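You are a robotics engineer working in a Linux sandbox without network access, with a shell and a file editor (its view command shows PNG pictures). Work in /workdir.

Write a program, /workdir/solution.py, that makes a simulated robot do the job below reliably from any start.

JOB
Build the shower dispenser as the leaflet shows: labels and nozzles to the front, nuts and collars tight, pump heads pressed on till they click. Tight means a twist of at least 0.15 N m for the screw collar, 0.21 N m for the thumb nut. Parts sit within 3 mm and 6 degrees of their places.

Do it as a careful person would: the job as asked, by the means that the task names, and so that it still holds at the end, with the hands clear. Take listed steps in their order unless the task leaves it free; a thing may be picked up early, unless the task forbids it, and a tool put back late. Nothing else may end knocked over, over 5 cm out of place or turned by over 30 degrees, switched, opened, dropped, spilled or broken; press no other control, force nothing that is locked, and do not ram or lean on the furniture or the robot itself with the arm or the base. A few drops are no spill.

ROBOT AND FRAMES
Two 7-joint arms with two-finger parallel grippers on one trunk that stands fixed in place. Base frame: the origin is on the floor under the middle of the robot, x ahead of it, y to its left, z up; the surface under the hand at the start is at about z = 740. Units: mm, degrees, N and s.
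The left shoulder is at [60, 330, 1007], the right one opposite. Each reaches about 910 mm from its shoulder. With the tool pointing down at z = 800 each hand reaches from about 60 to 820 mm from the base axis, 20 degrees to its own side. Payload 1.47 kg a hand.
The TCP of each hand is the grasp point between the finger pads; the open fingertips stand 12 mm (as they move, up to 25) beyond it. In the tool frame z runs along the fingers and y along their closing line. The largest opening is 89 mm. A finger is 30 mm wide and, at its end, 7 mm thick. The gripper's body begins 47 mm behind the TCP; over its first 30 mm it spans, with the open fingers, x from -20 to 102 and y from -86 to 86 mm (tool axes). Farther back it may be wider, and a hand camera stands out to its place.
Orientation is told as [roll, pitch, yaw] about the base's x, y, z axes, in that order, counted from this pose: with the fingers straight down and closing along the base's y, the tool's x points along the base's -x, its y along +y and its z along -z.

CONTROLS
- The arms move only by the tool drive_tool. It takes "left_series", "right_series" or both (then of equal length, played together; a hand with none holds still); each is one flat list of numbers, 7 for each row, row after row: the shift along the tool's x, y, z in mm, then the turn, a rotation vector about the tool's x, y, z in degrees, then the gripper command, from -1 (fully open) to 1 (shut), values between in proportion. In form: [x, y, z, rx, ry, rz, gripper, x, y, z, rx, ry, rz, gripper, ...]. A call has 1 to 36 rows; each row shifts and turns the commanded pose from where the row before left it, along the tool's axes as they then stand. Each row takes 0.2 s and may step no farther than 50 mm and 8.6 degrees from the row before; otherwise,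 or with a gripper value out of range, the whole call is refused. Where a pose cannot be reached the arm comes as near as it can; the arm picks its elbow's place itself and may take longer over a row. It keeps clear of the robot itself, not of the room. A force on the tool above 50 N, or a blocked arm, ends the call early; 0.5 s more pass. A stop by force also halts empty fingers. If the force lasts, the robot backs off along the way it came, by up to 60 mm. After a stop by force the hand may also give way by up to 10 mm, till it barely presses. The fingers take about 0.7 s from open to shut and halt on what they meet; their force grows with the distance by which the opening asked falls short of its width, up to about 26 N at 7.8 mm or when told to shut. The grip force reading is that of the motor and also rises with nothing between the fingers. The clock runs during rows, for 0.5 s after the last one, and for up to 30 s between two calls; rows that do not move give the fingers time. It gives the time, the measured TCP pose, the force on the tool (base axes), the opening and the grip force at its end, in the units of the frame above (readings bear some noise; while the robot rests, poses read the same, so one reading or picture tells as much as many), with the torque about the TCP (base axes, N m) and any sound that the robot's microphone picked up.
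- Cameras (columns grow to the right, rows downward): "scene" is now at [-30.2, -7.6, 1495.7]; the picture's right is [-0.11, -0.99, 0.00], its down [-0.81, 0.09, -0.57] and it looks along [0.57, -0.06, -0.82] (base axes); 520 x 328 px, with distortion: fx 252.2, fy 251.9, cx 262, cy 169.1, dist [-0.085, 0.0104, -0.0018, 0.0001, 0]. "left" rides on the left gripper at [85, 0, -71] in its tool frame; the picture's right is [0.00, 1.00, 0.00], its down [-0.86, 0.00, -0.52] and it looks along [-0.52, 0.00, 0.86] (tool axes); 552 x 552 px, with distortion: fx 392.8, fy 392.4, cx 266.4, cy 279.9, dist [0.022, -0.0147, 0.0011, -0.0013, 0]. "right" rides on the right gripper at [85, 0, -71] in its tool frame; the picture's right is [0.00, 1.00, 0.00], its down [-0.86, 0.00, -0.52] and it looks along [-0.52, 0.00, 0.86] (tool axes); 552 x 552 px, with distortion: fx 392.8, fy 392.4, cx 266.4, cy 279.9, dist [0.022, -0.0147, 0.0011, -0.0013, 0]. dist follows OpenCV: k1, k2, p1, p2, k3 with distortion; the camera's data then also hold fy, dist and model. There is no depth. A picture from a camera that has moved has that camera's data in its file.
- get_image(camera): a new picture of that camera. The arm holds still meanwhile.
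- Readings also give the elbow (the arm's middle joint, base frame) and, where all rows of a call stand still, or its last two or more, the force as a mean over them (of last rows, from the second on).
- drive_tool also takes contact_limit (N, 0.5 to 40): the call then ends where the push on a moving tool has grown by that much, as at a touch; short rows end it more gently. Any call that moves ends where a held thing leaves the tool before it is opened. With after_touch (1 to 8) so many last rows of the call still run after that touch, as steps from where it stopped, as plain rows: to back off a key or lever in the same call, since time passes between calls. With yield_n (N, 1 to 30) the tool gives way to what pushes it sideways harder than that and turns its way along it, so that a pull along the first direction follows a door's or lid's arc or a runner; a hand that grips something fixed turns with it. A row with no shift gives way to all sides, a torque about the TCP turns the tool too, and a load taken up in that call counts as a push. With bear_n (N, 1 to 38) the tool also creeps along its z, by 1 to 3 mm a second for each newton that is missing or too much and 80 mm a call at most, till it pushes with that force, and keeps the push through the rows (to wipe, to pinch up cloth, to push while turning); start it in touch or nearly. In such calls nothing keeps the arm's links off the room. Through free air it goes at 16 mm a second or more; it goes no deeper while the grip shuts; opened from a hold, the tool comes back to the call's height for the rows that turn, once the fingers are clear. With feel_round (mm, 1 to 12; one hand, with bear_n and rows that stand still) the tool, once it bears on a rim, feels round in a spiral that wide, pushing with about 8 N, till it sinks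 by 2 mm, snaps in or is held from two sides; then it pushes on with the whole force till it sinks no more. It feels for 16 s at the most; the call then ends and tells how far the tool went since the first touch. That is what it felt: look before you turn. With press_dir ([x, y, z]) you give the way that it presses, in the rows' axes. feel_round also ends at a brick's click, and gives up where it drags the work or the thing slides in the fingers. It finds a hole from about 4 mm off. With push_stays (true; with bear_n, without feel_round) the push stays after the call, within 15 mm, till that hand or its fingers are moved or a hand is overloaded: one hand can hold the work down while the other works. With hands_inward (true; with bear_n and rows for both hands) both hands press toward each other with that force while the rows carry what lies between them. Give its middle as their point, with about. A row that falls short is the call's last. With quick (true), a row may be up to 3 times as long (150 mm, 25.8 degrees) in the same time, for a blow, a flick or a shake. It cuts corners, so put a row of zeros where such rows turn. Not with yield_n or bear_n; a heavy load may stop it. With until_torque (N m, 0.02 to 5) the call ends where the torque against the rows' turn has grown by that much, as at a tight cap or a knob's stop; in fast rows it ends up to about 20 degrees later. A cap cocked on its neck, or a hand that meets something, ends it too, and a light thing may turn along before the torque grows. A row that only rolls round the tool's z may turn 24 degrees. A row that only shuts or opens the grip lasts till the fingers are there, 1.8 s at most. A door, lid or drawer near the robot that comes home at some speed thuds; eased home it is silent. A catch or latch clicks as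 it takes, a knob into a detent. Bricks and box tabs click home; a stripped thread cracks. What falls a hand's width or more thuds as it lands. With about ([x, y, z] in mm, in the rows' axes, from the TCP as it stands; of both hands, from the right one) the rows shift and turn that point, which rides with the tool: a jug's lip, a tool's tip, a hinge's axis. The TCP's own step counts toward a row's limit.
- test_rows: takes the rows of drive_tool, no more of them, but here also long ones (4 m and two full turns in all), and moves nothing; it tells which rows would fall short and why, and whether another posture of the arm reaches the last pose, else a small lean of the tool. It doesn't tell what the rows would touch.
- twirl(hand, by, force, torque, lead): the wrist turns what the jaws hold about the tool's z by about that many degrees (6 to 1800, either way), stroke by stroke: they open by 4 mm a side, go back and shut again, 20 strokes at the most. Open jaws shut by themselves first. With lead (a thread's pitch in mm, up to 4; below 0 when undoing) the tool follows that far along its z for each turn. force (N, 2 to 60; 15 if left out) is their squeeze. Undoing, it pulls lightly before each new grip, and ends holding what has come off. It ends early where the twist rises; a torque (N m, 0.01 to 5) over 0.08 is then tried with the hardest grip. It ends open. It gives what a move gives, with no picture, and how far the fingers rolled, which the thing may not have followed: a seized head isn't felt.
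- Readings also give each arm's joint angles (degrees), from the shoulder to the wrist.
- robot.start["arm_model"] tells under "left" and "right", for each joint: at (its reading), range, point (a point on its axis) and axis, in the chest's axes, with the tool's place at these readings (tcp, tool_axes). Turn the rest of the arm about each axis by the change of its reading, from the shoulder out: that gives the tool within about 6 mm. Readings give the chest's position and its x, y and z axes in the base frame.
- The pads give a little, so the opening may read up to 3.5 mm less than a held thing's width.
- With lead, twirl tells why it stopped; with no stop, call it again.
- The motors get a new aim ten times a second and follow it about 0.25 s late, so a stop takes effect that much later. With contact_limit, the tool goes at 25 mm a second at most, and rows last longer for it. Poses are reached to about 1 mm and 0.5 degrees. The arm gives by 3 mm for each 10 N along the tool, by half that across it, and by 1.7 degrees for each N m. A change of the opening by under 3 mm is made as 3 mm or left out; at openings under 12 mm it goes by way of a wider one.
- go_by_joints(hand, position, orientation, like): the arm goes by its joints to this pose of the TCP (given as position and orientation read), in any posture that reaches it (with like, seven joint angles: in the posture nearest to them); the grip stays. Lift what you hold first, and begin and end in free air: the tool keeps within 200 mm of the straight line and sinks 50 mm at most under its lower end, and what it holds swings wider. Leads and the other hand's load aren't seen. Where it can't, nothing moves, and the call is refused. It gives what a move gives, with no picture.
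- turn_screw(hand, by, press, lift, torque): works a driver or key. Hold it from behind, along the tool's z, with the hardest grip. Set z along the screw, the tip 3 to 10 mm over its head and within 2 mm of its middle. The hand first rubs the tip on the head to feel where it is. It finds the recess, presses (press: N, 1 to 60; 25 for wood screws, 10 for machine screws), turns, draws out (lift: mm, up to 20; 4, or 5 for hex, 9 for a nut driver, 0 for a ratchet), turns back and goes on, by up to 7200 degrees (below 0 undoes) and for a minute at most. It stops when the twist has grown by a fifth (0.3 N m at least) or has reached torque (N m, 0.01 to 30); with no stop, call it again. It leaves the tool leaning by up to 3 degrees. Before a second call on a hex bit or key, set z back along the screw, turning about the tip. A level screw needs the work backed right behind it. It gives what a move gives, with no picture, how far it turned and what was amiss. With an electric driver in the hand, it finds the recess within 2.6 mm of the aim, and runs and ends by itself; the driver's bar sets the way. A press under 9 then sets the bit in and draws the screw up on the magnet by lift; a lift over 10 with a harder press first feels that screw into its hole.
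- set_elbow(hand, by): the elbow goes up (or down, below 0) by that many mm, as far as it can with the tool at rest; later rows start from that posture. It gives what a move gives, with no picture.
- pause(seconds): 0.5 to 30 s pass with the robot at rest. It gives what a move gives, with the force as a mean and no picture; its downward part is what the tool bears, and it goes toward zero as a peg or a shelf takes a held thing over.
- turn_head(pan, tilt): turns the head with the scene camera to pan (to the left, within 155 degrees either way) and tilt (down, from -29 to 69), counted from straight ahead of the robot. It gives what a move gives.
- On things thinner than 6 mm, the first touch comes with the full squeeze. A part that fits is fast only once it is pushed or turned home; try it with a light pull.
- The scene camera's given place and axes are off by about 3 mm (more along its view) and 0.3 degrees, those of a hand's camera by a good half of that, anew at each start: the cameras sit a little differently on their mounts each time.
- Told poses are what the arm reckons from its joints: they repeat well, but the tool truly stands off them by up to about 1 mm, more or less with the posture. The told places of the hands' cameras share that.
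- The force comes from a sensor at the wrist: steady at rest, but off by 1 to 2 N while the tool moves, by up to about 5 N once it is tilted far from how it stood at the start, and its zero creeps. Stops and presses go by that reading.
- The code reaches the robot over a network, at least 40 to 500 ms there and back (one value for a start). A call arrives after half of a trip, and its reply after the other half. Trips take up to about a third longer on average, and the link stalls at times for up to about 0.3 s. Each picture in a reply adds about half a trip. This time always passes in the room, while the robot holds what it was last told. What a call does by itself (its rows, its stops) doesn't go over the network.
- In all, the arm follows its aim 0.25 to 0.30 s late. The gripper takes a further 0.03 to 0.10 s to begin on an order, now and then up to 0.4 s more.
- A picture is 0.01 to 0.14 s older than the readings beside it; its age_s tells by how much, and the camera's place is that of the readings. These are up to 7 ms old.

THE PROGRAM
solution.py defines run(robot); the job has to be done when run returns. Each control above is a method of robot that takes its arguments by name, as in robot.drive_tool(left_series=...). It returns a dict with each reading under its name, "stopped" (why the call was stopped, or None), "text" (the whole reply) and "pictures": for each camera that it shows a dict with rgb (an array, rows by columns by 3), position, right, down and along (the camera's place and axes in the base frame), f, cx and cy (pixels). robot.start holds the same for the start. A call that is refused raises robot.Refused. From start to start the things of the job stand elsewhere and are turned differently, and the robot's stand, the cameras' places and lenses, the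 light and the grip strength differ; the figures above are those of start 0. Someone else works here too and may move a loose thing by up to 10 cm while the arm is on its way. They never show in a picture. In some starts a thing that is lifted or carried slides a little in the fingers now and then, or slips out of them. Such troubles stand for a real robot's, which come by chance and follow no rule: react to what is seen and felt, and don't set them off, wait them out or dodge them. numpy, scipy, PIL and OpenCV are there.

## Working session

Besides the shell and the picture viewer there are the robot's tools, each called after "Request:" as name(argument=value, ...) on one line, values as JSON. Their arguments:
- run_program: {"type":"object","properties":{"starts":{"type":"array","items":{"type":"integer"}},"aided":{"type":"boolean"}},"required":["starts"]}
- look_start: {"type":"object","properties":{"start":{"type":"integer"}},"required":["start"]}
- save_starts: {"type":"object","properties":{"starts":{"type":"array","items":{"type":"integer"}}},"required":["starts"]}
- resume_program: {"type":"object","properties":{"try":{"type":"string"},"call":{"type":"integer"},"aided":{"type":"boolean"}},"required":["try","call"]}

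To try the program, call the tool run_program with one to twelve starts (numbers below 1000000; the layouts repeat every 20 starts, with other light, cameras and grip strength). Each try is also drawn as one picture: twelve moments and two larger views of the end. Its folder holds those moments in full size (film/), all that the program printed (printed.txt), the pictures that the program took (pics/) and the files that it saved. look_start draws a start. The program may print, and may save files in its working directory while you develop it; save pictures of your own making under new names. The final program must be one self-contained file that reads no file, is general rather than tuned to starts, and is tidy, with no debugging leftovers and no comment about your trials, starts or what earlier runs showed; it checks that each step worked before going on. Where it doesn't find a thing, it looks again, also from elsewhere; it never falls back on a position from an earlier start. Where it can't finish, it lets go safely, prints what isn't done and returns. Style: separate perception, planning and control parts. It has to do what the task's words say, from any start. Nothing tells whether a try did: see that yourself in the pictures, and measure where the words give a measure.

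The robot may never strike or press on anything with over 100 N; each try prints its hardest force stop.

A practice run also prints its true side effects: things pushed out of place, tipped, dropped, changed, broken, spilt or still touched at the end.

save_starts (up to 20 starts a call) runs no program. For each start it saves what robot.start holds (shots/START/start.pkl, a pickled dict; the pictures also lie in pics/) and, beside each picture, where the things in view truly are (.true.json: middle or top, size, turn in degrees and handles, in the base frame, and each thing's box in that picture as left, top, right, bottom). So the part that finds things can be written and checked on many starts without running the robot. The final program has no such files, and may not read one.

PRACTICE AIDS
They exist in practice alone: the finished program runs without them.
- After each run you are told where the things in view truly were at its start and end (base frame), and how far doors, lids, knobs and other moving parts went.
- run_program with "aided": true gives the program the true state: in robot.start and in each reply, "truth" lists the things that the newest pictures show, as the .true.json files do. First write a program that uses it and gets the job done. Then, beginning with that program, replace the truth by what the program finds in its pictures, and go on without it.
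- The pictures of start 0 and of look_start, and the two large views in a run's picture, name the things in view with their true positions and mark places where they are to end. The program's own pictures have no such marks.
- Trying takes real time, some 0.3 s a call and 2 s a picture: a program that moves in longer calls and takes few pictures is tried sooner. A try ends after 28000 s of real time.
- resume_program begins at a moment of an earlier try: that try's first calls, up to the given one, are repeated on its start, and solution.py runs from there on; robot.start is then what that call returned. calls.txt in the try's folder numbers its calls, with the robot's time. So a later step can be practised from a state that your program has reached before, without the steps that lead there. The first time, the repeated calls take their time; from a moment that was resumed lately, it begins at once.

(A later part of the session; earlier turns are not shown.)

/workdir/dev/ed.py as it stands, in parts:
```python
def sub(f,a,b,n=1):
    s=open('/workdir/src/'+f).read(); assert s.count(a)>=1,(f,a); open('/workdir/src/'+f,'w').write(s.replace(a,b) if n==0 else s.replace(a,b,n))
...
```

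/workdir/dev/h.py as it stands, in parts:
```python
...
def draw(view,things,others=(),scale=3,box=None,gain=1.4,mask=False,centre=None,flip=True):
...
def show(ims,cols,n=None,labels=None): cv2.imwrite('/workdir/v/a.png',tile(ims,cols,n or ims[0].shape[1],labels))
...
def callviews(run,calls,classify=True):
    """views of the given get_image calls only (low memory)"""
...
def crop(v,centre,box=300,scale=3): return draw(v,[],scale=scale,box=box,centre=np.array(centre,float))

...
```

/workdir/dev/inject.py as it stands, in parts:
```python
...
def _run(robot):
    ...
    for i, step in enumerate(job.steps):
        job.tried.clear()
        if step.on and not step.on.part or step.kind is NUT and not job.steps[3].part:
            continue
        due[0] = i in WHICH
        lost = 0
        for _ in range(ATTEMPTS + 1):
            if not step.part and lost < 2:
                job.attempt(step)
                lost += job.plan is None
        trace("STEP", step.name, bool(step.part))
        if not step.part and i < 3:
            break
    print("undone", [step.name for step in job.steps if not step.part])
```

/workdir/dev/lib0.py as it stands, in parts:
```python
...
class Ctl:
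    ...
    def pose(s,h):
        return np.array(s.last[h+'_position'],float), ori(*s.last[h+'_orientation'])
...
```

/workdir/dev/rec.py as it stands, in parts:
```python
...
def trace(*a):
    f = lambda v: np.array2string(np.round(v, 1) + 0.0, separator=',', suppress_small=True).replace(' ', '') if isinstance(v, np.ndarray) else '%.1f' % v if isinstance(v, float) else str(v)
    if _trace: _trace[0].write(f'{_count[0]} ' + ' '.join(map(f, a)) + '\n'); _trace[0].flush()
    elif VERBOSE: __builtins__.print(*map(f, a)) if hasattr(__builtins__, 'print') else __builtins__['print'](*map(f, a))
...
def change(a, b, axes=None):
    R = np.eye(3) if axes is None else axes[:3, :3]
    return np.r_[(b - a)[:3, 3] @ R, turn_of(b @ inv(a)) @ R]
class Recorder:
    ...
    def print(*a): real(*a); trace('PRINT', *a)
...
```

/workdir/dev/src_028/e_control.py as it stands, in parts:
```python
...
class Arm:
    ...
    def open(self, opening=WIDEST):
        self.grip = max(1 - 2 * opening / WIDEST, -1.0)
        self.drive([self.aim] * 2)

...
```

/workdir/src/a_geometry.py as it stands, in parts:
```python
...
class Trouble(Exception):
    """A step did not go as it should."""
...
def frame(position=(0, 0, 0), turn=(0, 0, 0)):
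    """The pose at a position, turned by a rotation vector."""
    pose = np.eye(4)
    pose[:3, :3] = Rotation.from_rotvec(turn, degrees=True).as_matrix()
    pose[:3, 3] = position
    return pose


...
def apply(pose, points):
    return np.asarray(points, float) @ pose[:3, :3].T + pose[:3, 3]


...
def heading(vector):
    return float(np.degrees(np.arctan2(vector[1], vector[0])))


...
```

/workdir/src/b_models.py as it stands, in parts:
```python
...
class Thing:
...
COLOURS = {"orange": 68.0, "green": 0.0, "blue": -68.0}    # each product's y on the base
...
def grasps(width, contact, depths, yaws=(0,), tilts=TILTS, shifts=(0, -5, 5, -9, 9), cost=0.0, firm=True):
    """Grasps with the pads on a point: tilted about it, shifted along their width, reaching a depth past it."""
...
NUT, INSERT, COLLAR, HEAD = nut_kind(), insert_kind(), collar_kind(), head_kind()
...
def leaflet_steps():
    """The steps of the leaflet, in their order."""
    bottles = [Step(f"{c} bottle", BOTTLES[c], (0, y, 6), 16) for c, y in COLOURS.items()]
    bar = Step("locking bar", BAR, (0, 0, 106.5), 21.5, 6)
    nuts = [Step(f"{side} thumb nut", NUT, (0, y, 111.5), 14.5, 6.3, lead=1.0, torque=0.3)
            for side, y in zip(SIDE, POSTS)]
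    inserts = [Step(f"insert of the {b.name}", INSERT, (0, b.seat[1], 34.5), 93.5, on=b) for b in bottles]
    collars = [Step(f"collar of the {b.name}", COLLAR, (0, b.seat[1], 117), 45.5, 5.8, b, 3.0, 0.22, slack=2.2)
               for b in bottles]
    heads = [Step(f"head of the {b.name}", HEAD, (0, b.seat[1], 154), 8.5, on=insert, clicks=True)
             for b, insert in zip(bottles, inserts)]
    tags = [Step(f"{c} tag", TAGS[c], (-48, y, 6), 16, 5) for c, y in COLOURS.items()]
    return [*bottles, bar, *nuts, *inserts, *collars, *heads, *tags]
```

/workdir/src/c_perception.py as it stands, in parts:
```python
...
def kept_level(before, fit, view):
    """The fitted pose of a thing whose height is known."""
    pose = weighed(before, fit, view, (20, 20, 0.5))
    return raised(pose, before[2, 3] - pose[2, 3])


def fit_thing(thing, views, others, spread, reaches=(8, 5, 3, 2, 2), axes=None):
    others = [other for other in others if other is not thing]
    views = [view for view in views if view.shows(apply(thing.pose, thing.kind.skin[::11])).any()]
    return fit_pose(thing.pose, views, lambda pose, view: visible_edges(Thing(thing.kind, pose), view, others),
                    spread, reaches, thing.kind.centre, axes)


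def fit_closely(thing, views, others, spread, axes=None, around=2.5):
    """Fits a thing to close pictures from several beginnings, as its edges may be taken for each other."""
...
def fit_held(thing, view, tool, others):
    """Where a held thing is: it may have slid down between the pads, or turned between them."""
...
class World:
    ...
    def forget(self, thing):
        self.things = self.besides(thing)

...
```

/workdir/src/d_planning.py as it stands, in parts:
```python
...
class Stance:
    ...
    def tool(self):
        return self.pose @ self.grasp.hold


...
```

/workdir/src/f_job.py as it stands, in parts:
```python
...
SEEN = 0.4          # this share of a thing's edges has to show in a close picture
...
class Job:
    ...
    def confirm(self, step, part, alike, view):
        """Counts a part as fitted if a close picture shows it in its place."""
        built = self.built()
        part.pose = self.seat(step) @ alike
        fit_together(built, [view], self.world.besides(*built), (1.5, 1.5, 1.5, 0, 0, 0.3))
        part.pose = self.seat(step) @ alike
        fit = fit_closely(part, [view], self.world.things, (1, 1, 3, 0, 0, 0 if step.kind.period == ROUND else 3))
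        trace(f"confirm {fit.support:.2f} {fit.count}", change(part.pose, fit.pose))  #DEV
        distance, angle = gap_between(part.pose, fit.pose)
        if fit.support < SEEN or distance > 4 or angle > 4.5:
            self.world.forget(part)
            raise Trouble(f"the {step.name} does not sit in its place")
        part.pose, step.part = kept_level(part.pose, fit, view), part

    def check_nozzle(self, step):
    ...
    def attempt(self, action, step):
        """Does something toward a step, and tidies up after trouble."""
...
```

Request:
run_program(starts=[43,44,45,46,47,48], aided=false)

```text
start 43: the program ran to its end; ended at 2111 s after 1068 calls; force stops 0; side effects: none; picture: runs/035_start43/film.png
truly, at the start (base frame, mm): shampoo refill bottle middle [429.0, 221.0, 801.0], turned 151.0 degrees; pump insert middle [533.0, -379.0, 815.0], turned -118.0 degrees; shampoo tag middle [291.0, 301.0, 765.0], turned -102.0 degrees; conditioner refill bottle middle [490.0, 433.0, 801.0], turned -176.0 degrees; pump insert middle [582.0, -405.0, 815.0], turned -118.0 degrees; conditioner tag middle [314.0, 409.0, 765.0], turned -102.0 degrees; body wash refill bottle middle [562.0, 128.0, 801.0], turned -79.0 degrees; pump insert middle [630.0, -431.0, 815.0], turned -118.0 degrees; body wash tag middle [303.0, 355.0, 765.0], turned -102.0 degrees; locking bar middle [255.0, 50.0, 754.0], turned -83.0 degrees; screw collar middle [264.0, -155.0, 748.0], turned -108.0 degrees; pump head middle [570.0, -220.0, 749.0], turned -47.0 degrees; screw collar middle [271.0, -240.0, 748.0], turned -54.0 degrees; pump head middle [473.0, -232.0, 749.0], turned -137.0 degrees; screw collar middle [350.0, -282.0, 748.0], turned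 -55.0 degrees; pump head middle [468.0, -170.0, 749.0], turned -49.0 degrees
truly, at the end (base frame, mm): shampoo refill bottle middle [472.0, 68.0, 807.0], turned -89.0 degrees; pump insert middle [471.0, 68.0, 838.0], turned -134.0 degrees; shampoo tag middle [424.0, 68.0, 766.0], turned 90.0 degrees; conditioner refill bottle middle [472.0, 0.0, 807.0], turned -89.0 degrees; pump insert middle [472.0, -68.0, 838.0], turned -129.0 degrees; conditioner tag middle [424.0, 0.0, 766.0], turned 90.0 degrees; body wash refill bottle middle [472.0, -68.0, 807.0], turned -89.0 degrees; pump insert middle [472.0, -1.0, 838.0], turned -134.0 degrees; body wash tag middle [425.0, -67.0, 766.0], turned 90.0 degrees; locking bar middle [472.0, 0.0, 849.0], turned 90.0 degrees; screw collar middle [472.0, -68.0, 865.0], turned -179.0 degrees; pump head middle [460.0, 68.0, 903.0], turned -90.0 degrees; screw collar middle [472.0, 68.0, 865.0], turned -72.0 degrees; pump head middle [461.0, -1.0, 903.0], turned -90.0 degrees; screw collar middle [472.0, 0.0, 865.0], turned -59.0 degrees; pump head middle [461.0, -68.0, 903.0], turned -90.0 degrees
Trouble: the screw collar is no longer where it was.
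The dispenser is built.

start 44: the program ran to its end; ended at 2000 s after 978 calls; force stops 0; side effects: none; picture: runs/035_start44/film.png
truly, at the start (base frame, mm): shampoo refill bottle middle [375.0, 534.0, 801.0], turned -5.0 degrees; pump insert middle [405.0, -307.0, 815.0], turned -111.0 degrees; shampoo tag middle [251.0, 386.0, 765.0], turned -113.0 degrees; conditioner refill bottle middle [473.0, 442.0, 801.0], turned -167.0 degrees; pump insert middle [456.0, -326.0, 815.0], turned -111.0 degrees; conditioner tag middle [294.0, 487.0, 765.0], turned -113.0 degrees; body wash refill bottle middle [435.0, 293.0, 801.0], turned -180.0 degrees; pump insert middle [508.0, -346.0, 815.0], turned -111.0 degrees; body wash tag middle [273.0, 436.0, 765.0], turned -113.0 degrees; locking bar middle [275.0, 175.0, 754.0], turned -82.0 degrees; screw collar middle [377.0, 27.0, 748.0], turned -99.0 degrees; pump head middle [492.0, -171.0, 749.0], turned -49.0 degrees; screw collar middle [338.0, -233.0, 748.0], turned -116.0 degrees; pump head middle [413.0, -161.0, 749.0], turned -91.0 degrees; screw collar middle [266.0, -261.0, 748.0], turned 121.0 degrees; pump head middle [334.0, -48.0, 749.0], turned -8.0 degrees
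truly, at the end (base frame, mm): shampoo refill bottle middle [472.0, 168.0, 807.0], turned -90.0 degrees; pump insert middle [472.0, 168.0, 838.0], turned -90.0 degrees; shampoo tag middle [424.0, 168.0, 766.0], turned 89.0 degrees; conditioner refill bottle middle [472.0, 100.0, 807.0], turned -89.0 degrees; pump insert middle [472.0, 100.0, 838.0], turned -89.0 degrees; conditioner tag middle [424.0, 101.0, 766.0], turned 90.0 degrees; body wash refill bottle middle [472.0, 32.0, 807.0], turned -90.0 degrees; pump insert middle [472.0, 32.0, 838.0], turned -135.0 degrees; body wash tag middle [425.0, 33.0, 766.0], turned 90.0 degrees; locking bar middle [471.0, 100.0, 849.0], turned 90.0 degrees; screw collar middle [472.0, 168.0, 865.0], turned -110.0 degrees; pump head middle [460.0, 32.0, 903.0], turned -89.0 degrees; screw collar middle [472.0, 32.0, 865.0], turned -105.0 degrees; pump head middle [460.0, 168.0, 903.0], turned -90.0 degrees; screw collar middle [472.0, 100.0, 865.0], turned 106.0 degrees; pump head middle [461.0, 100.0, 903.0], turned -90.0 degrees
The dispenser is built.

start 45: the program ran to its end; ended at 2833 s after 1404 calls; force stops 0; side effects: none; picture: runs/035_start45/film.png
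truly, at the start (base frame, mm): shampoo refill bottle middle [590.0, 240.0, 801.0], turned 63.0 degrees; pump insert middle [444.0, -358.0, 815.0], turned -88.0 degrees; shampoo tag middle [434.0, 425.0, 765.0], turned -123.0 degrees; conditioner refill bottle middle [656.0, 55.0, 801.0], turned -7.0 degrees; pump insert middle [499.0, -356.0, 815.0], turned -88.0 degrees; conditioner tag middle [495.0, 517.0, 765.0], turned -123.0 degrees; body wash refill bottle middle [631.0, 333.0, 801.0], turned 49.0 degrees; pump insert middle [554.0, -354.0, 815.0], turned -88.0 degrees; body wash tag middle [464.0, 471.0, 765.0], turned -123.0 degrees; locking bar middle [389.0, 91.0, 754.0], turned -78.0 degrees; screw collar middle [418.0, -249.0, 748.0], turned -122.0 degrees; pump head middle [572.0, -110.0, 749.0], turned -87.0 degrees; screw collar middle [355.0, -199.0, 748.0], turned -87.0 degrees; pump head middle [545.0, -203.0, 749.0], turned -153.0 degrees; screw collar middle [315.0, -275.0, 748.0], turned -86.0 degrees; pump head middle [447.0, -177.0, 749.0], turned -14.0 degrees
truly, at the end (base frame, mm): shampoo refill bottle middle [572.0, 118.0, 807.0], turned -89.0 degrees; pump insert middle [572.0, 50.0, 838.0], turned -105.0 degrees; shampoo tag middle [524.0, 118.0, 766.0], turned -90.0 degrees; conditioner refill bottle middle [572.0, 50.0, 807.0], turned -91.0 degrees; pump insert middle [572.0, -17.0, 838.0], turned -105.0 degrees; conditioner tag middle [524.0, 50.0, 766.0], turned -90.0 degrees; body wash refill bottle middle [572.0, -18.0, 807.0], turned -90.0 degrees; pump insert middle [572.0, 118.0, 838.0], turned -101.0 degrees; body wash tag middle [525.0, -18.0, 766.0], turned -90.0 degrees; locking bar middle [571.0, 49.0, 849.0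], turned 90.0 degrees; screw collar middle [572.0, -18.0, 865.0], turned -126.0 degrees; pump head middle [561.0, -18.0, 903.0], turned -89.0 degrees; screw collar middle [572.0, 50.0, 865.0], turned -101.0 degrees; pump head middle [561.0, 50.0, 903.0], turned -90.0 degrees; screw collar middle [572.0, 118.0, 865.0], turned -104.0 degrees; pump head middle [561.0, 118.0, 903.0], turned -89.0 degrees
Trouble: the left arm stopped in row 5 (left hand): the held thing left the tool; the commanded pose is now the measured one.
Trouble: the blue bottle is no longer where it was.
Trouble: the head of the green bottle does not sit in its place.
Trouble: the left arm stopped in row 24 (left hand): the held thing left the tool; the commanded pose is now the measured one.
The dispenser is built.

start 46: the program ran to its end; ended at 2128 s after 1016 calls; force stops 0; side effects: none; picture: runs/035_start46/film.png
truly, at the start (base frame, mm): shampoo refill bottle middle [725.0, 302.0, 801.0], turned -34.0 degrees; pump insert middle [499.0, -317.0, 815.0], turned -115.0 degrees; shampoo tag middle [429.0, 355.0, 765.0], turned -66.0 degrees; conditioner refill bottle middle [543.0, 403.0, 801.0], turned 53.0 degrees; pump insert middle [548.0, -340.0, 815.0], turned -115.0 degrees; conditioner tag middle [385.0, 456.0, 765.0], turned -66.0 degrees; body wash refill bottle middle [696.0, 161.0, 801.0], turned -23.0 degrees; pump insert middle [598.0, -364.0, 815.0], turned -115.0 degrees; body wash tag middle [407.0, 405.0, 765.0], turned -66.0 degrees; locking bar middle [433.0, 116.0, 754.0], turned -98.0 degrees; screw collar middle [384.0, -146.0, 748.0], turned -70.0 degrees; pump head middle [637.0, -131.0, 749.0], turned -40.0 degrees; screw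 collar middle [507.0, -201.0, 748.0], turned -86.0 degrees; pump head middle [579.0, -204.0, 749.0], turned 154.0 degrees; screw collar middle [392.0, -250.0, 748.0], turned -129.0 degrees; pump head middle [466.0, -81.0, 749.0], turned -172.0 degrees
truly, at the end (base frame, mm): shampoo refill bottle middle [622.0, 118.0, 807.0], turned -90.0 degrees; pump insert middle [622.0, 49.0, 838.0], turned -135.0 degrees; shampoo tag middle [574.0, 117.0, 766.0], turned 90.0 degrees; conditioner refill bottle middle [622.0, 50.0, 807.0], turned -88.0 degrees; pump insert middle [621.0, -17.0, 838.0], turned -134.0 degrees; conditioner tag middle [574.0, 50.0, 766.0], turned 90.0 degrees; body wash refill bottle middle [622.0, -18.0, 807.0], turned -90.0 degrees; pump insert middle [622.0, 118.0, 838.0], turned -121.0 degrees; body wash tag middle [575.0, -18.0, 766.0], turned 90.0 degrees; locking bar middle [622.0, 49.0, 849.0], turned -90.0 degrees; screw collar middle [622.0, 50.0, 865.0], turned -88.0 degrees; pump head middle [611.0, 118.0, 903.0], turned -90.0 degrees; screw collar middle [622.0, -18.0, 865.0], turned -91.0 degrees; pump head middle [610.0, -17.0, 903.0], turned -90.0 degrees; screw collar middle [622.0, 118.0, 865.0], turned -148.0 degrees; pump head middle [611.0, 49.0, 903.0], turned -90.0 degrees
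The dispenser is built.

start 47: the program ran to its end; ended at 2103 s after 1081 calls; force stops 0; side effects: none; picture: runs/035_start47/film.png
truly, at the start (base frame, mm): shampoo refill bottle middle [426.0, 485.0, 801.0], turned 98.0 degrees; pump insert middle [533.0, -339.0, 815.0], turned -81.0 degrees; shampoo tag middle [280.0, 346.0, 765.0], turned -103.0 degrees; conditioner refill bottle middle [413.0, 392.0, 801.0], turned -4.0 degrees; pump insert middle [587.0, -330.0, 815.0], turned -81.0 degrees; conditioner tag middle [304.0, 454.0, 765.0], turned -103.0 degrees; body wash refill bottle middle [549.0, 273.0, 801.0], turned -59.0 degrees; pump insert middle [642.0, -322.0, 815.0], turned -81.0 degrees; body wash tag middle [292.0, 400.0, 765.0], turned -103.0 degrees; locking bar middle [295.0, 91.0, 754.0], turned -89.0 degrees; screw collar middle [279.0, -137.0, 748.0], turned -92.0 degrees; pump head middle [469.0, -104.0, 749.0], turned -100.0 degrees; screw collar middle [356.0, -202.0, 748.0], turned -100.0 degrees; pump head middle [583.0, -165.0, 749.0], turned -159.0 degrees; screw collar middle [318.0, -332.0, 748.0], turned -72.0 degrees; pump head middle [365.0, -90.0, 749.0], turned -110.0 degrees
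truly, at the end (base frame, mm): shampoo refill bottle middle [523.0, 118.0, 807.0], turned -90.0 degrees; pump insert middle [522.0, -18.0, 838.0], turned -105.0 degrees; shampoo tag middle [474.0, 118.0, 766.0], turned 90.0 degrees; conditioner refill bottle middle [521.0, 50.0, 807.0], turned -90.0 degrees; pump insert middle [522.0, 50.0, 838.0], turned -60.0 degrees; conditioner tag middle [474.0, 50.0, 766.0], turned 91.0 degrees; body wash refill bottle middle [522.0, -18.0, 807.0], turned -89.0 degrees; pump insert middle [523.0, 118.0, 838.0], turned -59.0 degrees; body wash tag middle [474.0, -18.0, 766.0], turned 90.0 degrees; locking bar middle [522.0, 50.0, 849.0], turned 90.0 degrees; screw collar middle [521.0, 50.0, 865.0], turned -103.0 degrees; pump head middle [511.0, 50.0, 903.0], turned -91.0 degrees; screw collar middle [523.0, 118.0, 865.0], turned -121.0 degrees; pump head middle [511.0, -18.0, 903.0], turned -90.0 degrees; screw collar middle [522.0, -18.0, 865.0], turned -63.0 degrees; pump head middle [512.0, 118.0, 903.0], turned -90.0 degrees
Trouble: the screw collar is no longer where it was.
The dispenser is built.

start 48: the program ran to its end; ended at 2780 s after 1279 calls; force stops 0; side effects: none; picture: runs/035_start48/film.png
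truly, at the start (base frame, mm): shampoo refill bottle middle [544.0, 304.0, 801.0], turned -54.0 degrees; pump insert middle [555.0, -366.0, 815.0], turned -122.0 degrees; shampoo tag middle [381.0, 305.0, 765.0], turned -67.0 degrees; conditioner refill bottle middle [469.0, 397.0, 801.0], turned -127.0 degrees; pump insert middle [601.0, -395.0, 815.0], turned -122.0 degrees; conditioner tag middle [339.0, 406.0, 765.0], turned -67.0 degrees; body wash refill bottle middle [528.0, 554.0, 801.0], turned 53.0 degrees; pump insert middle [648.0, -424.0, 815.0], turned -122.0 degrees; body wash tag middle [360.0, 356.0, 765.0], turned -67.0 degrees; locking bar middle [387.0, 72.0, 754.0], turned -80.0 degrees; screw collar middle [337.0, -170.0, 748.0], turned -102.0 degrees; pump head middle [650.0, -136.0, 749.0], turned -94.0 degrees; screw collar middle [339.0, -275.0, 748.0], turned 90.0 degrees; pump head middle [575.0, -164.0, 749.0], turned -97.0 degrees; screw collar middle [419.0, -377.0, 748.0], turned -102.0 degrees; pump head middle [434.0, -237.0, 749.0], turned -13.0 degrees
truly, at the end (base frame, mm): shampoo refill bottle middle [572.0, 68.0, 807.0], turned -90.0 degrees; pump insert middle [572.0, -1.0, 838.0], turned -150.0 degrees; shampoo tag middle [523.0, 68.0, 766.0], turned 90.0 degrees; conditioner refill bottle middle [572.0, 0.0, 807.0], turned -89.0 degrees; pump insert middle [572.0, -69.0, 838.0], turned -149.0 degrees; conditioner tag middle [524.0, 0.0, 766.0], turned 90.0 degrees; body wash refill bottle middle [572.0, -68.0, 807.0], turned -89.0 degrees; pump insert middle [572.0, 68.0, 838.0], turned -123.0 degrees; body wash tag middle [525.0, -68.0, 766.0], turned 90.0 degrees; locking bar middle [572.0, -1.0, 849.0], turned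 90.0 degrees; screw collar middle [572.0, 68.0, 865.0], turned -123.0 degrees; pump head middle [561.0, -69.0, 903.0], turned -90.0 degrees; screw collar middle [572.0, -68.0, 865.0], turned 85.0 degrees; pump head middle [561.0, 68.0, 903.0], turned -90.0 degrees; screw collar middle [572.0, 0.0, 865.0], turned -130.0 degrees; pump head middle [561.0, -1.0, 903.0], turned -90.0 degrees
Trouble: the right arm stopped in row 4 (right hand): the held thing left the tool; the commanded pose is now the measured one.
The dispenser is built.
```

```bash
cd /workdir; cat dev/st.py; python3 dev/st.py 035 | cut -c1-220 | head -70
```

```text
"""python3 dev/st.py RUNPREFIX [all]: one line per step that was not plain"""
import sys,glob,re,numpy as np
for run in sorted(glob.glob(f'/workdir/runs/{sys.argv[1]}*')):
    print('==',run[-11:]); cur=None; rows=[]
    for l in open(run+'/trace.txt'):
        p=l.split()
        if len(p)<2: continue
        if p[1] in('PLAN','RELAY'):
            m=re.match(r'\d+ (\w+) (.*?) (left|right) ',l); cur=[p[0]+(' R ' if p[1]=='RELAY' else ' ')+m[2].replace(' of the','').replace(' bottle','')+' '+m[3][0]]; rows.append(cur)
        elif cur is None: continue
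        elif p[1]=='touch': cur.append('h'+p[2][2:]+p[3]+('*' if 'snap' in l else ''))
        elif p[1]=='felt': cur.append('F' if 'sank' in l else 'f')
        elif p[1]=='held':
            v=np.array(eval(p[5]))
            if np.linalg.norm(v[:3])>2 or float(p[2])<0.5: cur.append('HELD'+p[2]+str(v[:3]).replace(' ',','))
        elif p[1]=='PRINT': cur.append('!!'+' '.join(p[3:9]))
        elif p[1]=='HEARD': cur.append('HEARD '+' '.join(p[2:]))
        elif p[1]=='confirm':
            v=np.array(eval(p[4]))
            if abs(v[5])>2.5 or abs(v[2])>2.5 or float(p[2])<0.6: cur.append('CONF'+p[2]+p[4])
    for r in rows:
        if len(r)>2+('head' in r[0]) or len(sys.argv)>2: print(' '.join(r)[:330])
== 035_start43
213 blue l h13.5[0.2,-0.1] h-0.0[0.5,-0.1]
496 insert blue r HELD0.84[-1.4,-0.2,,4.7] HELD0.86[-2.3,,0.,,,0.9] h0.3[0.2,0.6]
581 collar green r h11.0[0.2,-0.4] h5.9[0.6,-0.1]
721 collar blue l h10.7[0.1,-0.5] h7.2[0.3,0.]
996 blue tag l HELD0.92[-2.4,-0.2,,0.6] h5.5[-0.9,-0.7] !!dispenser is built.
== 035_start44
125 green l h13.8[0.,-0.6] h-0.1[-0.2,-0.9]
283 left thumb nut l h12.3[0.1,-0.9] h6.2[-0.4,-0.7]
389 insert orange r HELD0.86[-3.3,-0.1,,7.9] h1.3[0.6,-0.2]
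441 insert green r HELD0.81[,1.5,,0.,,-1.9] HELD0.84[,1.1,,0.,,-2.2] h-0.3[0.1,0.]
588 collar green l h11.1[-0.4,-0.4] h6.4[-0.5,-0.7]
855 green tag l h15.8[0.3,1.] h-0.1[0.4,-0.1]
907 blue tag l HELD1.00[-2.8,-0.1,,0.1] h0.2[-0.4,0.2] !!dispenser is built.
== 035_start45
108 orange l h13.1[-0.4,-1.3] h-0.8[-0.3,-1.3]
162 green l h13.5[0.5,0.4] h13.4[0.1,0.5] F h-0.4[0.,0.8]
399 blue l h13.4[0.,0.5] h13.6[0.3,0.4] F h-0.7[-0.2,1.4]
441 locking bar l h17.4[0.3,0.] h4.0[0.4,0.1]
577 insert orange r HELD0.89[,0.5,-0.1,-2.1] HELD0.87[-1.2,,0.,,,3.6] h2.7[-0.9,-0.1]
614 insert green r HELD0.88[,1.6,-0.1,-1.9] HELD0.88[,1.2,,0.,,-2.4] h1.3[0.2,-0.1]
862 head green r HELD0.59[-1.7,,0.,,,2.4] HELD0.59[-1.7,,0.,,,1.9] h5.5[0.6,0.7] h-1.5[0.9,1.1]* CONF0.85[-0.7,0.2,0.2,0.,0.,8.2] !!the head of the green bottle
1125 orange tag l HELD0.83[,0.4,-0.1,-4.8] HELD0.77[,2.5,-0.3,-1.3] h0.1[-0.2,-0.4]
1337 blue tag l h-0.1[0.1,0.2] !!dispenser is built.
== 035_start46
153 green l h13.7[-0.1,-1.2] h-0.2[-0.1,-1.3]
198 blue l HELD0.49[,0.,,-0.5,,0.3] h-0.1[0.1,0.6]
330 right thumb nut l h12.5[0.2,0.7] h6.4[0.6,1.3]
619 collar green l h10.0[0.5,0.6] h5.8[0.,0.3]
943 blue tag l h0.3[-0.2,-0.2] !!dispenser is built.
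== 035_start47
158 green l h12.7[0.4,1.] h-0.6[-0.3,0.6]
492 insert blue r HELD0.86[-1.9,-0.1,,6.3] h0.8[0.,0.5]
717 collar blue r h10.5[0.1,0.2] h8.4[0.6,0.7] F h6.6[-2.1,-1.7]
1011 blue tag l HELD0.95[-3.1,,0.1,,0.6] h-0.3[0.2,0.5] !!dispenser is built.
== 035_start48
215 blue l h13.1[0.,0.] h-0.6[0.1,0.2]
263 locking bar l HELD0.78[,0.,,,0.2,-2.6] h1.0[0.3,-0.1]
358 right thumb nut l h13.6[0.2,0.4] h13.3[0.2,0.6] F h6.5[0.1,1.3]
425 insert orange r HELD0.85[-0.3,-0.2,,4.,] HELD0.84[0.,,0.,,2.3] h5.7[0.8,-0.4] h5.7[1.,-0.1] f h5.4[-2.3,0.9] HELD0.80[,2.8,-0.3,,0.3] h10.1[-1.9,-0.1] h10.0[-0.9,0.] f h9.5[-2.1,0.4] h35.8[2.7,0.1] h8.4[2.3,0.2] f h8
977 orange tag l h14.6[0.9,-0.2] h-0.3[0.5,0.3]
1030 green tag l h15.7[-0.5,0.1] h15.7[-0.4,-0.2] h15.6[-1.2,-0.2] h15.7[-1.3,-0.8] h15.4[2.,-0.2] h15.1[1.8,-0.4] h16.0[-3.6,0.2] h15.9[-3.5,0.3] h15.9[3.6,0.] h15.9[3.7,-0.4] h15.2[0.2,-1.3] h15.0[0.2,-1.] h-0.1[0.3,0.
1137 blue tag l h15.0[0.1,0.] h14.7[0.4,0.6] h15.6[-1.2,-0.1] h15.6[-1.3,-0.3] h15.5[1.7,-0.3] h15.0[1.5,-0.1] h15.9[-3.4,0.4] h15.9[-3.2,0.1] h15.7[3.7,-0.1] h15.7[3.6,-0.1] h15.7[-0.3,-1.1] h15.7[-0.3,-1.4] h-0.2[0.3,0
```

```bash
cd /workdir; awk '$1>=425 && $1<=640' runs/035_start48/trace.txt | grep -v -E "sight" | cut -c1-190 | head -70
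```

```text
425 PLAN insert of the orange bottle right 1.7 [645.5,-422.9,815.5] 0.0 tilt 0.0
444 width 8.0 [0.5,-0.2,-0.2,-0.2,-0.1,0.2]
446 gripped 0.43 [-0.1,0.,-0.4] [-0.4,0.,0.,0.,0.,0.]
447 route [[648, -423, 1002], [651, -409, 1002], [653, -395, 1012], [698, -171, 1012], [615, -17, 1012], [607, -3, 1032], [570, 66, 1032], [570, 66, 1029]]
454 held 0.85 0.90 134 [-0.3,-0.2,4.,0.,0.,0.] [0.,-0.2,3.4] [0.2,2.,0.]
454 built 0.61 789 [-0.3,1.6,2.1,0.,0.,0.]
454 on 0.96 104 [0.2,0.7,-0.7] [0.,0.7]
457 held 0.84 0.90 132 [0.,0.,2.3,0.,0.,0.] [0.,0.,2.2] [0.1,1.7,0.]
457 built 0.61 1488 [-0.4,-0.2,1.3,0.,0.,0.]
457 on 0.95 204 [0.3,0.4,-0.8] [0.,0.4]
459 touch h=5.7 [0.8,-0.4] [0.2,-0.3,0.8] 
460 touch h=5.7 [1.,-0.1] [0.4,-0.3,0.7] 
461 felt None
461 touch h=5.4 [-2.3,0.9] [3.9,-5.9,8.6] 
466 held 0.80 0.85 128 [2.8,-0.3,0.3,0.,0.,0.] [0.4,-0.3,4.2] [0.3,-2.,0.]
466 built 0.55 1385 [-0.2,-0.1,0.,0.,0.,-0.2]
466 on 0.92 200 [0.4,-0.1,-0.5] [0.2,-0.1]
472 touch h=10.1 [-1.9,-0.1] [0.8,-0.2,0.8] 
473 touch h=10.0 [-0.9,0.] [0.9,-0.7,0.9] 
474 felt None
474 touch h=9.5 [-2.1,0.4] [3.9,-4.2,8.5] 
481 held 0.85 0.87 128 [-0.3,0.2,-0.3,0.,0.,0.] [0.,0.1,-0.7] [0.,-1.3,0.]
481 built 0.57 1373 [0.1,-0.2,-0.2,0.,0.,0.]
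481 on 0.94 200 [0.5,-0.1,-0.6] [0.3,-0.1]
485 touch h=35.8 [2.7,0.1] [0.2,-0.2,0.4] 
486 touch h=8.4 [2.3,0.2] [-0.5,-0.2,0.5] 
487 felt None
487 touch h=8.3 [0.2,-2.5] [-0.9,1.5,9.1] 
491 held 0.86 0.90 134 [0.1,0.5,-4.9,0.,0.,0.] [-0.1,0.4,-4.7] [-0.2,-0.4,0.]
491 built 0.55 1373 [0.1,-0.3,-0.3,0.,0.,0.2]
491 on 0.94 200 [0.2,-0.1,-0.5] [0.1,-0.1]
494 touch h=3.3 [0.6,0.8] [0.2,-0.5,0.9] 
498 confirm 0.79 105 [0.5,0.6,-0.4,0.,0.,0.]
502 PLAN insert of the green bottle right 0.2 [552.,-364.9,815.5] 0.0 tilt 0.0
525 width 8.0 [0.6,-0.3,-0.7,-0.3,0.1,-0.2]
527 gripped 0.61 [0.2,0.1,-0.5] [-0.2,0.,0.,0.,0.,0.]
528 route [[554, -365, 1002], [552, -355, 1002], [550, -344, 1012], [506, -96, 1012], [542, -42, 1012], [549, -31, 1022], [563, -10, 1022], [570, 1, 1029], [570, 1, 1029]]
534 held 0.82 0.86 134 [0.7,-0.2,-1.,0.,0.,0.] [0.1,-0.2,0.1] [0.3,2.5,0.]
534 built 0.60 961 [0.4,-1.1,-0.8,0.,0.,0.]
534 on 0.83 100 [0.2,-0.3,-0.4] [0.1,-0.3]
537 held 0.85 0.88 134 [0.5,0.,-1.1,0.,0.,0.] [0.1,0.,-0.3] [0.1,-1.4,0.]
537 built 0.62 1864 [0.3,0.1,-0.4,0.,0.,0.]
537 on 0.84 200 [0.1,-0.1,-0.5] [0.,-0.1]
539 touch h=-0.4 [0.2,-0.1] [0.3,-0.2,0.3] 
543 confirm 0.93 45 [0.1,-0.3,-0.9,0.,0.,0.]
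547 PLAN insert of the blue bottle right 0.2 [598.7,-393.9,815.5] 0.0 tilt 0.0
570 width 8.0 [-0.5,0.4,0.1,0.2,-0.1,0.1]
572 gripped 0.46 [0.1,0.,-0.5] [-0.3,0.,0.,0.,0.,0.]
573 route [[601, -394, 1002], [610, -375, 1002], [614, -365, 1012], [676, -231, 1012], [620, -145, 1012], [614, -135, 1022], [577, -78, 1022], [571, -68, 1029], [571, -68, 1029]]
583 held 0.88 0.91 134 [0.4,-0.1,-0.8,0.,0.,0.] [0.1,-0.1,-0.1] [0.1,0.3,0.]
583 built 0.67 932 [-0.5,-0.1,-0.2,0.,0.,-0.1]
583 on 0.86 101 [0.5,-0.3,-0.4] [0.4,-0.3]
589 held 0.89 0.90 134 [0.5,0.,-0.8,0.,0.,0.] [0.1,0.,0.] [0.1,0.5,0.]
589 built 0.69 1785 [0.3,0.2,0.,0.,0.,0.]
589 on 0.86 202 [0.,-0.1,-0.7] [-0.2,-0.1]
591 touch h=-0.1 [0.,0.4] [0.7,-0.1,0.4] 
595 confirm 0.93 56 [-0.1,0.2,-1.,0.,0.,0.]
599 PLAN collar of the orange bottle right 0.0 [335.2,-170.1,748.] 0.0 tilt 0.0
618 width 32.1 [-0.6,0.3,0.,0.,-0.1,-0.1]
620 gripped 0.88 [0.,0.,0.1] [0.1,0.,0.,0.,0.,0.]
621 route [[336, -170, 792], [341, -155, 812], [392, 8, 812], [446, 26, 812], [463, 32, 822], [481, 37, 852], [499, 43, 902], [517, 49, 932], [535, 55, 952], [553, 61, 952], [571, 67, 956], 
626 held 0.88 0.98 49 [0.1,0.,-0.1,0.,0.,0.] [0.,0.,0.1] [0.,-1.4,0.]
626 built 0.70 732 [-0.8,0.6,1.7,0.,0.,-0.2]
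626 on 0.94 72 [0.4,0.,0.] [0.4,0.]
632 held 0.86 0.98 49 [0.1,0.,-0.1,0.,0.,0.] [0.,0.,0.] [0.1,-1.4,0.]
632 built 0.68 1396 [-0.1,0.1,1.4,0.,0.,0.1]
632 on 0.91 164 [0.1,0.2,0.6] [0.2,0.2]
637 touch h=6.2 [-0.4,-0.1] [0.4,-0.1,0.3] 
638 twirl the twist at the wrist rose to the torque asked for 722.0 886.5 
```

```bash
cd /workdir; awk '$1>=862 && $1<=1075' runs/035_start45/trace.txt | cut -c1-190 | head -70
```

```text
862 PLAN head of the green bottle right 0.3 [543.2,-202.6,749.2] 0.0 tilt 0.0
867 sight 0.72 0.73 154 [1.1,-0.7,0.,0.,0.,-5.1]
873 sight 0.73 0.74 153 [0.2,0.,-0.2,0.,0.,-0.6]
880 sight 0.74 0.79 151 [-0.2,0.4,0.7,0.,0.,0.1]
885 width 22.1 [0.,-0.8,-0.9,0.1,-0.1,0.3]
887 gripped 0.78 [0.,0.,1.4] [1.,-0.1,0.,0.,0.,-0.6]
888 route [[551, -213, 792], [382, -74, 792], [396, -65, 802], [440, -36, 802], [469, -17, 822], [484, -8, 852], [499, 2, 912], [513, 11, 932], [528, 21, 942], [557, 40, 942], [572, 49, 956]
897 held 0.59 0.64 102 [-1.7,0.,2.4,0.,0.,-0.2] [-0.1,0.,0.6] [0.,-0.4,0.5]
897 built 0.69 1002 [-0.1,0.6,-0.4,0.,0.,0.]
897 on 1.00 18 [0.2,0.1,0.2] [0.3,0.1]
903 held 0.59 0.63 102 [-1.7,0.,1.9,0.,0.,-0.2] [-0.1,0.,0.2] [0.,-0.4,0.8]
903 built 0.65 1947 [0.3,0.,-0.3,0.,0.,0.]
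903 on 0.79 38 [0.,0.,0.2] [0.1,0.]
908 touch h=5.5 [0.6,0.7] [-0.1,-0.1,1.5] 
909 touch h=-1.5 [0.9,1.1] [-3.,-3.,16.2] snap
913 confirm 0.85 105 [-0.7,0.2,0.2,0.,0.,8.2]
913 PRINT Trouble: the head of the green bottle does not sit in its place.
972 seek pump head 15.3 [572.2,-47.9,860.8] 0.0
996 identify pump head [(17, 89, 770), (15, 0, 860), (13, 0, 860), (13, 89, 854)] [(24, 95, 767), (20, 94, 768), (15, 14, 860)]
996 seek pump head 14.8 [558.5,155.1,860.8] 0.0
1020 identify pump head [(23, 89, 859), (18, 89, 859), (15, 0, 860), (14, 0, 860)] [(20, 89, 860), (19, 105, 862), (18, 60, 862)]
1020 seek pump head 14.2 [560.9,49.2,911.7] 0.0
1044 identify pump head [(59, 0, 901), (59, 0, 901), (58, 0, 903), (10, 89, 859)] [(61, 1, 901), (61, 1, 901), (61, 1, 901)]
1044 survey 23 []
1045 PLAN head of the green bottle left 0.1 [560.8,48.2,902.] 0.0 tilt 0.0
1050 sight 0.82 0.82 153 [0.,0.,0.3,0.,0.,1.3]
1056 sight 0.80 0.84 153 [0.,0.,0.7,0.,0.,0.1]
1063 sight 0.80 0.78 151 [-0.4,-0.1,0.9,0.,0.,0.]
1068 width 22.1 [-0.3,0.,0.6,0.2,-0.2,-0.4]
1070 gripped 0.83 [-0.4,-0.1,0.6] [0.,0.,0.,0.,0.,-1.4]
1072 touch h=-1.1 [0.4,-0.7] [1.9,-0.1,5.] 
1073 touch h=-1.1 [1.4,-1.8] [-0.1,1.3,14.5] 
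```

```bash
cd /workdir; sed -n 272,338p src/c_perception.py; grep -h -A8 "PLAN insert" runs/03[05]_*/trace.txt | grep " held " | awk '{print $3,$4,$6,$7,$8}' | head -50 | column -c 160
```

```text
    trace(f"gripped {fit.support:.2f}", change(drawn.pose, fit.pose)[:3], change(drawn.pose, kept_level(drawn.pose, fit, view), level))  #DEV
    return kept_level(drawn.pose, fit, view)


def fit_held(thing, view, tool, others):
    """Where a held thing is: it may have slid down between the pads, or turned between them."""
    slid = fit_closely(thing, [view], others, (5, 0.3, 5, 0, 0, 0.5), tool, 5)
    turned = fit_closely(thing, [view], others, (5, 0.3, 5, 0.5, 6, 1), tool, 5)
    trace(f"held {slid.support:.2f} {turned.support:.2f} {slid.count}", change(thing.pose, slid.pose), change(thing.pose, weighed(thing.pose, slid, view, (0.3, 0.3, 3)))[:3], change(thing.pose, turned.pose, tool)[3:])  #DEV
    has_turned = turned.support > slid.support + 0.12 and gap_between(turned.pose, thing.pose)[1] > 2.5
    if has_turned or (thing.kind.swings and turned.support > 0.8):
        return turned
    return replace(slid, pose=weighed(thing.pose, slid, view, (0.3, 0.3, 3)))


def camera_mount(pictures):
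    """Where a hand's camera really sits on its tool, from the open fingers in its pictures."""
    rows = finger_edges()
    fit = fit_pose(np.eye(4), [View(picture, CAMERA_MOUNT) for picture in pictures], lambda pose, view: rows,
                   np.array((2, 2, 2, 0.15, 0.15, 0.15)) / np.sqrt(len(pictures)), (20, 20, 10, 5, 3, 2))
    return inv(fit.pose) @ CAMERA_MOUNT


def colour_match(thing, views, others):
    """How well the pictures show the thing's tones where its surface should be, from 0 to 1."""
    total = weight = 0.0
    for solid in thing.kind.solids:
        normals = solid.normals @ thing.pose[:3, :3].T
        points = apply(thing.pose, solid.skin)
        stride = len(points) // 1500 + 1
        points, normals = points[::stride], normals[::stride]
        inner = points + unit(apply(thing.pose, (solid.low + solid.high) / 2) - points)
        for view in views if solid.tone == thing.kind.tone else []:
            ways = unit(view.eye - points)
            facing = (ways * normals).sum(1)
            mirrors_table = (solid.tone == "chrome") & (2 * facing * normals[:, 2] < ways[:, 2])
            seen = (facing > 0.3) & ~mirrors_table & view.shows(points, others)
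            share = facing[seen] * stride / norm(view.eye - thing.centre) ** 2
            total += share @ view.sample(view.tones[solid.tone], view.project(inner[seen])) / 255
            weight += share.sum()
    return total / weight if weight else 0.0


def colour_spill(thing, views, others, doubt):
    """How much of the thing's tone shows just outside its outline; the doubt counts for grey on grey."""
    values, greys = [np.zeros(1)], [other for other in others if {other.kind.tone, thing.kind.tone} <= set(GREYS)]
    for view in views:
        rows = moved_edges(thing.pose, visible_edges(thing, view, others))
        out = unit(np.cross(rows[:, 3:6], rows[:, :3] - view.eye))
        beside = rows[:, :3] + 4 * out * np.sign((out * rows[:, 6:9]).sum(1))[:, None]
        beyond = beside + 400 * unit(beside - view.eye)
        clear = view.shows(beyond, [thing])
        tone = view.sample(view.tones[thing.kind.tone], view.project(beside[clear])) / 255
        values.append(np.where(view.shows(beyond[clear], greys), tone, np.minimum(tone, doubt)))
    return np.concatenate(values).mean()


class Slice:
    """What the pictures show on a level plane, unless against a backdrop: a map for each tone."""

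    CELL = 2.0

    def __init__(self, views, others, height, area, backdrops=()):
        (x0, x1), (y0, y1) = area
        x, y = np.meshgrid(np.arange(x0, x1, self.CELL), np.arange(y0, y1, self.CELL), indexing="ij")
        self.points = np.dstack([x, y, np.full_like(x, TABLE + height)])
        flat, self.looks = self.points.reshape(-1, 3), []bash: column: command not found
```

```bash
cd /workdir; cat > /tmp/a.py <<'EOF'
exec(open('/workdir/dev/h.py').read())
V=callviews('035_start45',[887,897,903,913])
ims=[]
for c in (887,897,903,913):
    v=V[c]; ims.append(crop(v,apply(v.tool,(0,0,20 if c<913 else 55)),box=480,scale=2.5))
V=callviews('035_start48',[446,454,457,527])
for c in (446,454,457,527):
    v=V[c]; ims.append(crop(v,apply(v.tool,(0,0,45)),box=480,scale=2.0))
show(ims,4,400)
EOF
OMP_NUM_THREADS=1 python3 /tmp/a.py
```

```text
(no output)
```

View /workdir/v/a.png

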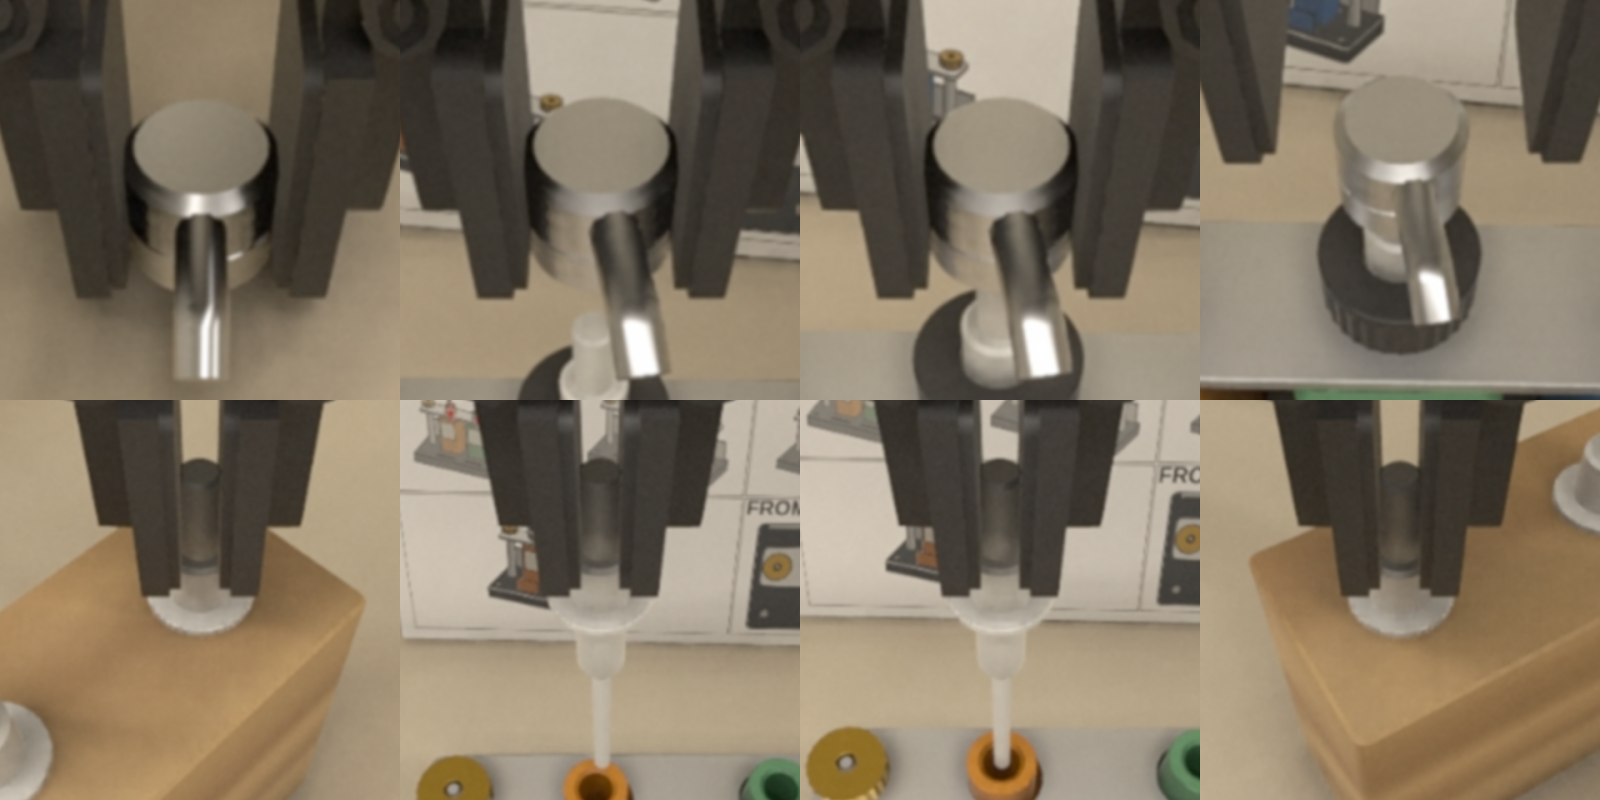

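```bash
cd /workdir; cat > /tmp/e.py <<'EOF'
exec(open('/workdir/dev/ed.py').read())
sub('c_perception.py','''    """Where a held thing is: it may have slid down between the pads, or turned between them."""
    slid = fit_closely(thing, [view], others, (5, 0.3, 5, 0, 0, 0.5), tool, 5)
''','''    """Where a held thing is: it may have slid down between the pads, or rolled or turned between them."""
    level = frame(turn=(0, 0, heading(tool[:3, 1]) - 90))
    slid = fit_closely(thing, [view], others, (5, 0.3, 5, 0, 0, 3 if thing.kind is HEAD else 0.5), level, 5)
''')
sub('b_models.py','''(0, y, 6), 16) for c, y in COLOURS.items()]
    bar''','''(0, y, 6), 16, slack=6) for c, y in COLOURS.items()]
    bar''')
sub('b_models.py','93.5, on=b) for','93.5, on=b, slack=14) for')
sub('f_job.py','''        if fit.support < SEEN or distance > 4 or angle > 4.5:
            self.world.forget(part)
            raise Trouble(f"the {step.name} does not sit in its place")
        part.pose, step.part = kept_level(part.pose, fit, view), part
''','''        if fit.support < SEEN or distance > 4:
            self.world.forget(part)
            raise Trouble(f"the {step.name} does not sit in its place")
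        part.pose = kept_level(part.pose, fit, view)
        if angle > 4.5:
            raise Trouble(f"the {step.name} sits askew")
        step.part = part
''')
s=open('/workdir/dev/inject.py').read().replace('job.attempt(step)','job.attempt(job.do_step, step)')
open('/workdir/dev/inject.py','w').write(s)
EOF
python3 /tmp/e.py; cat > /tmp/a.py <<'EOF'
exec(open('/workdir/dev/h.py').read())
VERBOSE=True
import re
# replay the in-hand fit of heads on recorded pictures
for run in sorted(glob.glob('/workdir/runs/035_*')):
    L=[l.split() for l in open(run+'/trace.txt')]; calls=[]; on=False
    for p in L:
        if p[1] in('PLAN','RELAY'): on=p[1]=='PLAN' and p[2]=='head' and p[-1] in('0.0','-0.0'); n=0
        if on and p[1]=='held' and n<1: calls.append(int(p[0])); n+=1
    V=callviews(run[-11:],calls)
    for c in calls:
        v=V[c]; best=None
        for g in HEAD.grasps[:2]:
            t=Thing(HEAD,v.tool@inv(g.hold)); VERBOSE=False; f=fit_held(t,v,v.tool,[])
            if best is None or f.support>best[0]: best=(f.support,change(t.pose,f.pose))
        print(run[-7:],c,'%.2f'%best[0],best[1])
EOF
OMP_NUM_THREADS=1 python3 /tmp/a.py
```

```text
start43 789 0.87 [-0.04 -0.06 -0.9  -0.    0.   -0.81]
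start43 841 0.90 [-0.02 -0.04 -0.02  0.   -0.    0.91]
start43 884 0.83 [-0.07  0.03  0.03  0.    0.    1.3 ]
start44 703 0.81 [-0.06 -0.02 -0.65  0.   -0.    0.92]
start44 756 0.82 [-0.04 -0.13 -0.23  0.   -0.   -1.31]
start44 799 0.87 [-0.04 -0.05 -0.82  0.    0.   -0.11]
start45 849 0.85 [-0.02  0.01  0.11  0.   -0.    0.03]
start45 897 0.71 [-0.07  0.02  0.79 -0.    0.    3.42]
start45 1105 0.87 [ 0.01 -0.05  0.9   0.   -0.    0.36]
start46 736 0.86 [-0.05  0.05  0.27 -0.   -0.    0.76]
start46 784 0.89 [-0.05 -0.02 -0.32  0.   -0.    0.25]
start46 832 0.85 [-0.05 -0.01  0.13  0.    0.    0.22]
start47 811 0.88 [ 0.03  0.01  0.63  0.   -0.   -0.11]
start47 852 0.81 [-0.02 -0.02  0.15 -0.   -0.   -0.25]
start47 893 0.69 [-0.09  0.16 -1.    0.    0.    1.37]
start48 756 0.89 [-0.03  0.03 -0.43  0.    0.    0.02]
start48 909 0.87 [-0.02  0.04 -0.94  0.    0.   -0.39]
start48 957 0.86 [-0.02  0.01  0.13  0.    0.    0.07]
```

```bash
cd /workdir; cat > /tmp/a.py <<'EOF'
exec(open('/workdir/dev/h.py').read())
v=callviews('035_start45',[897])[897]
level = frame(turn=(0, 0, heading(v.tool[:3, 1]) - 90)); ims=[]
for g in HEAD.grasps[:2]:
    t=Thing(HEAD,v.tool@inv(g.hold))
    if abs(heading(t.pose[:3,0]))>90: continue
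    for yaw in (0,4,8,12):
        b=Thing(HEAD,t.pose@frame(turn=(0,0,yaw)))
        f=fit_thing(b,[v],[],(5,.3,5,0,0,3),(6,4,3,2,2),level); print(yaw,'%.2f'%f.support,change(t.pose,f.pose))
        ims.append(draw(v,[Thing(HEAD,f.pose)],scale=2.5,box=400))
    f=fit_closely(t,[v],[],(5,.3,5,0,0,3),level,5); print('%.2f'%f.support,change(t.pose,f.pose))
show(ims,4,400)
EOF
OMP_NUM_THREADS=1 python3 /tmp/a.py
```

```text
0 0.61 [-0.7  -0.06  1.53 -0.    0.   -1.  ]
4 0.69 [-0.74 -0.06  1.57  0.01 -0.02  3.76]
8 0.81 [-0.7  -0.03  1.54  0.01 -0.04  9.29]
12 0.85 [-0.77 -0.08  1.59  0.02 -0.06  9.45]
0.71 [-0.79 -0.05  1.62 -0.    0.    3.42]
```

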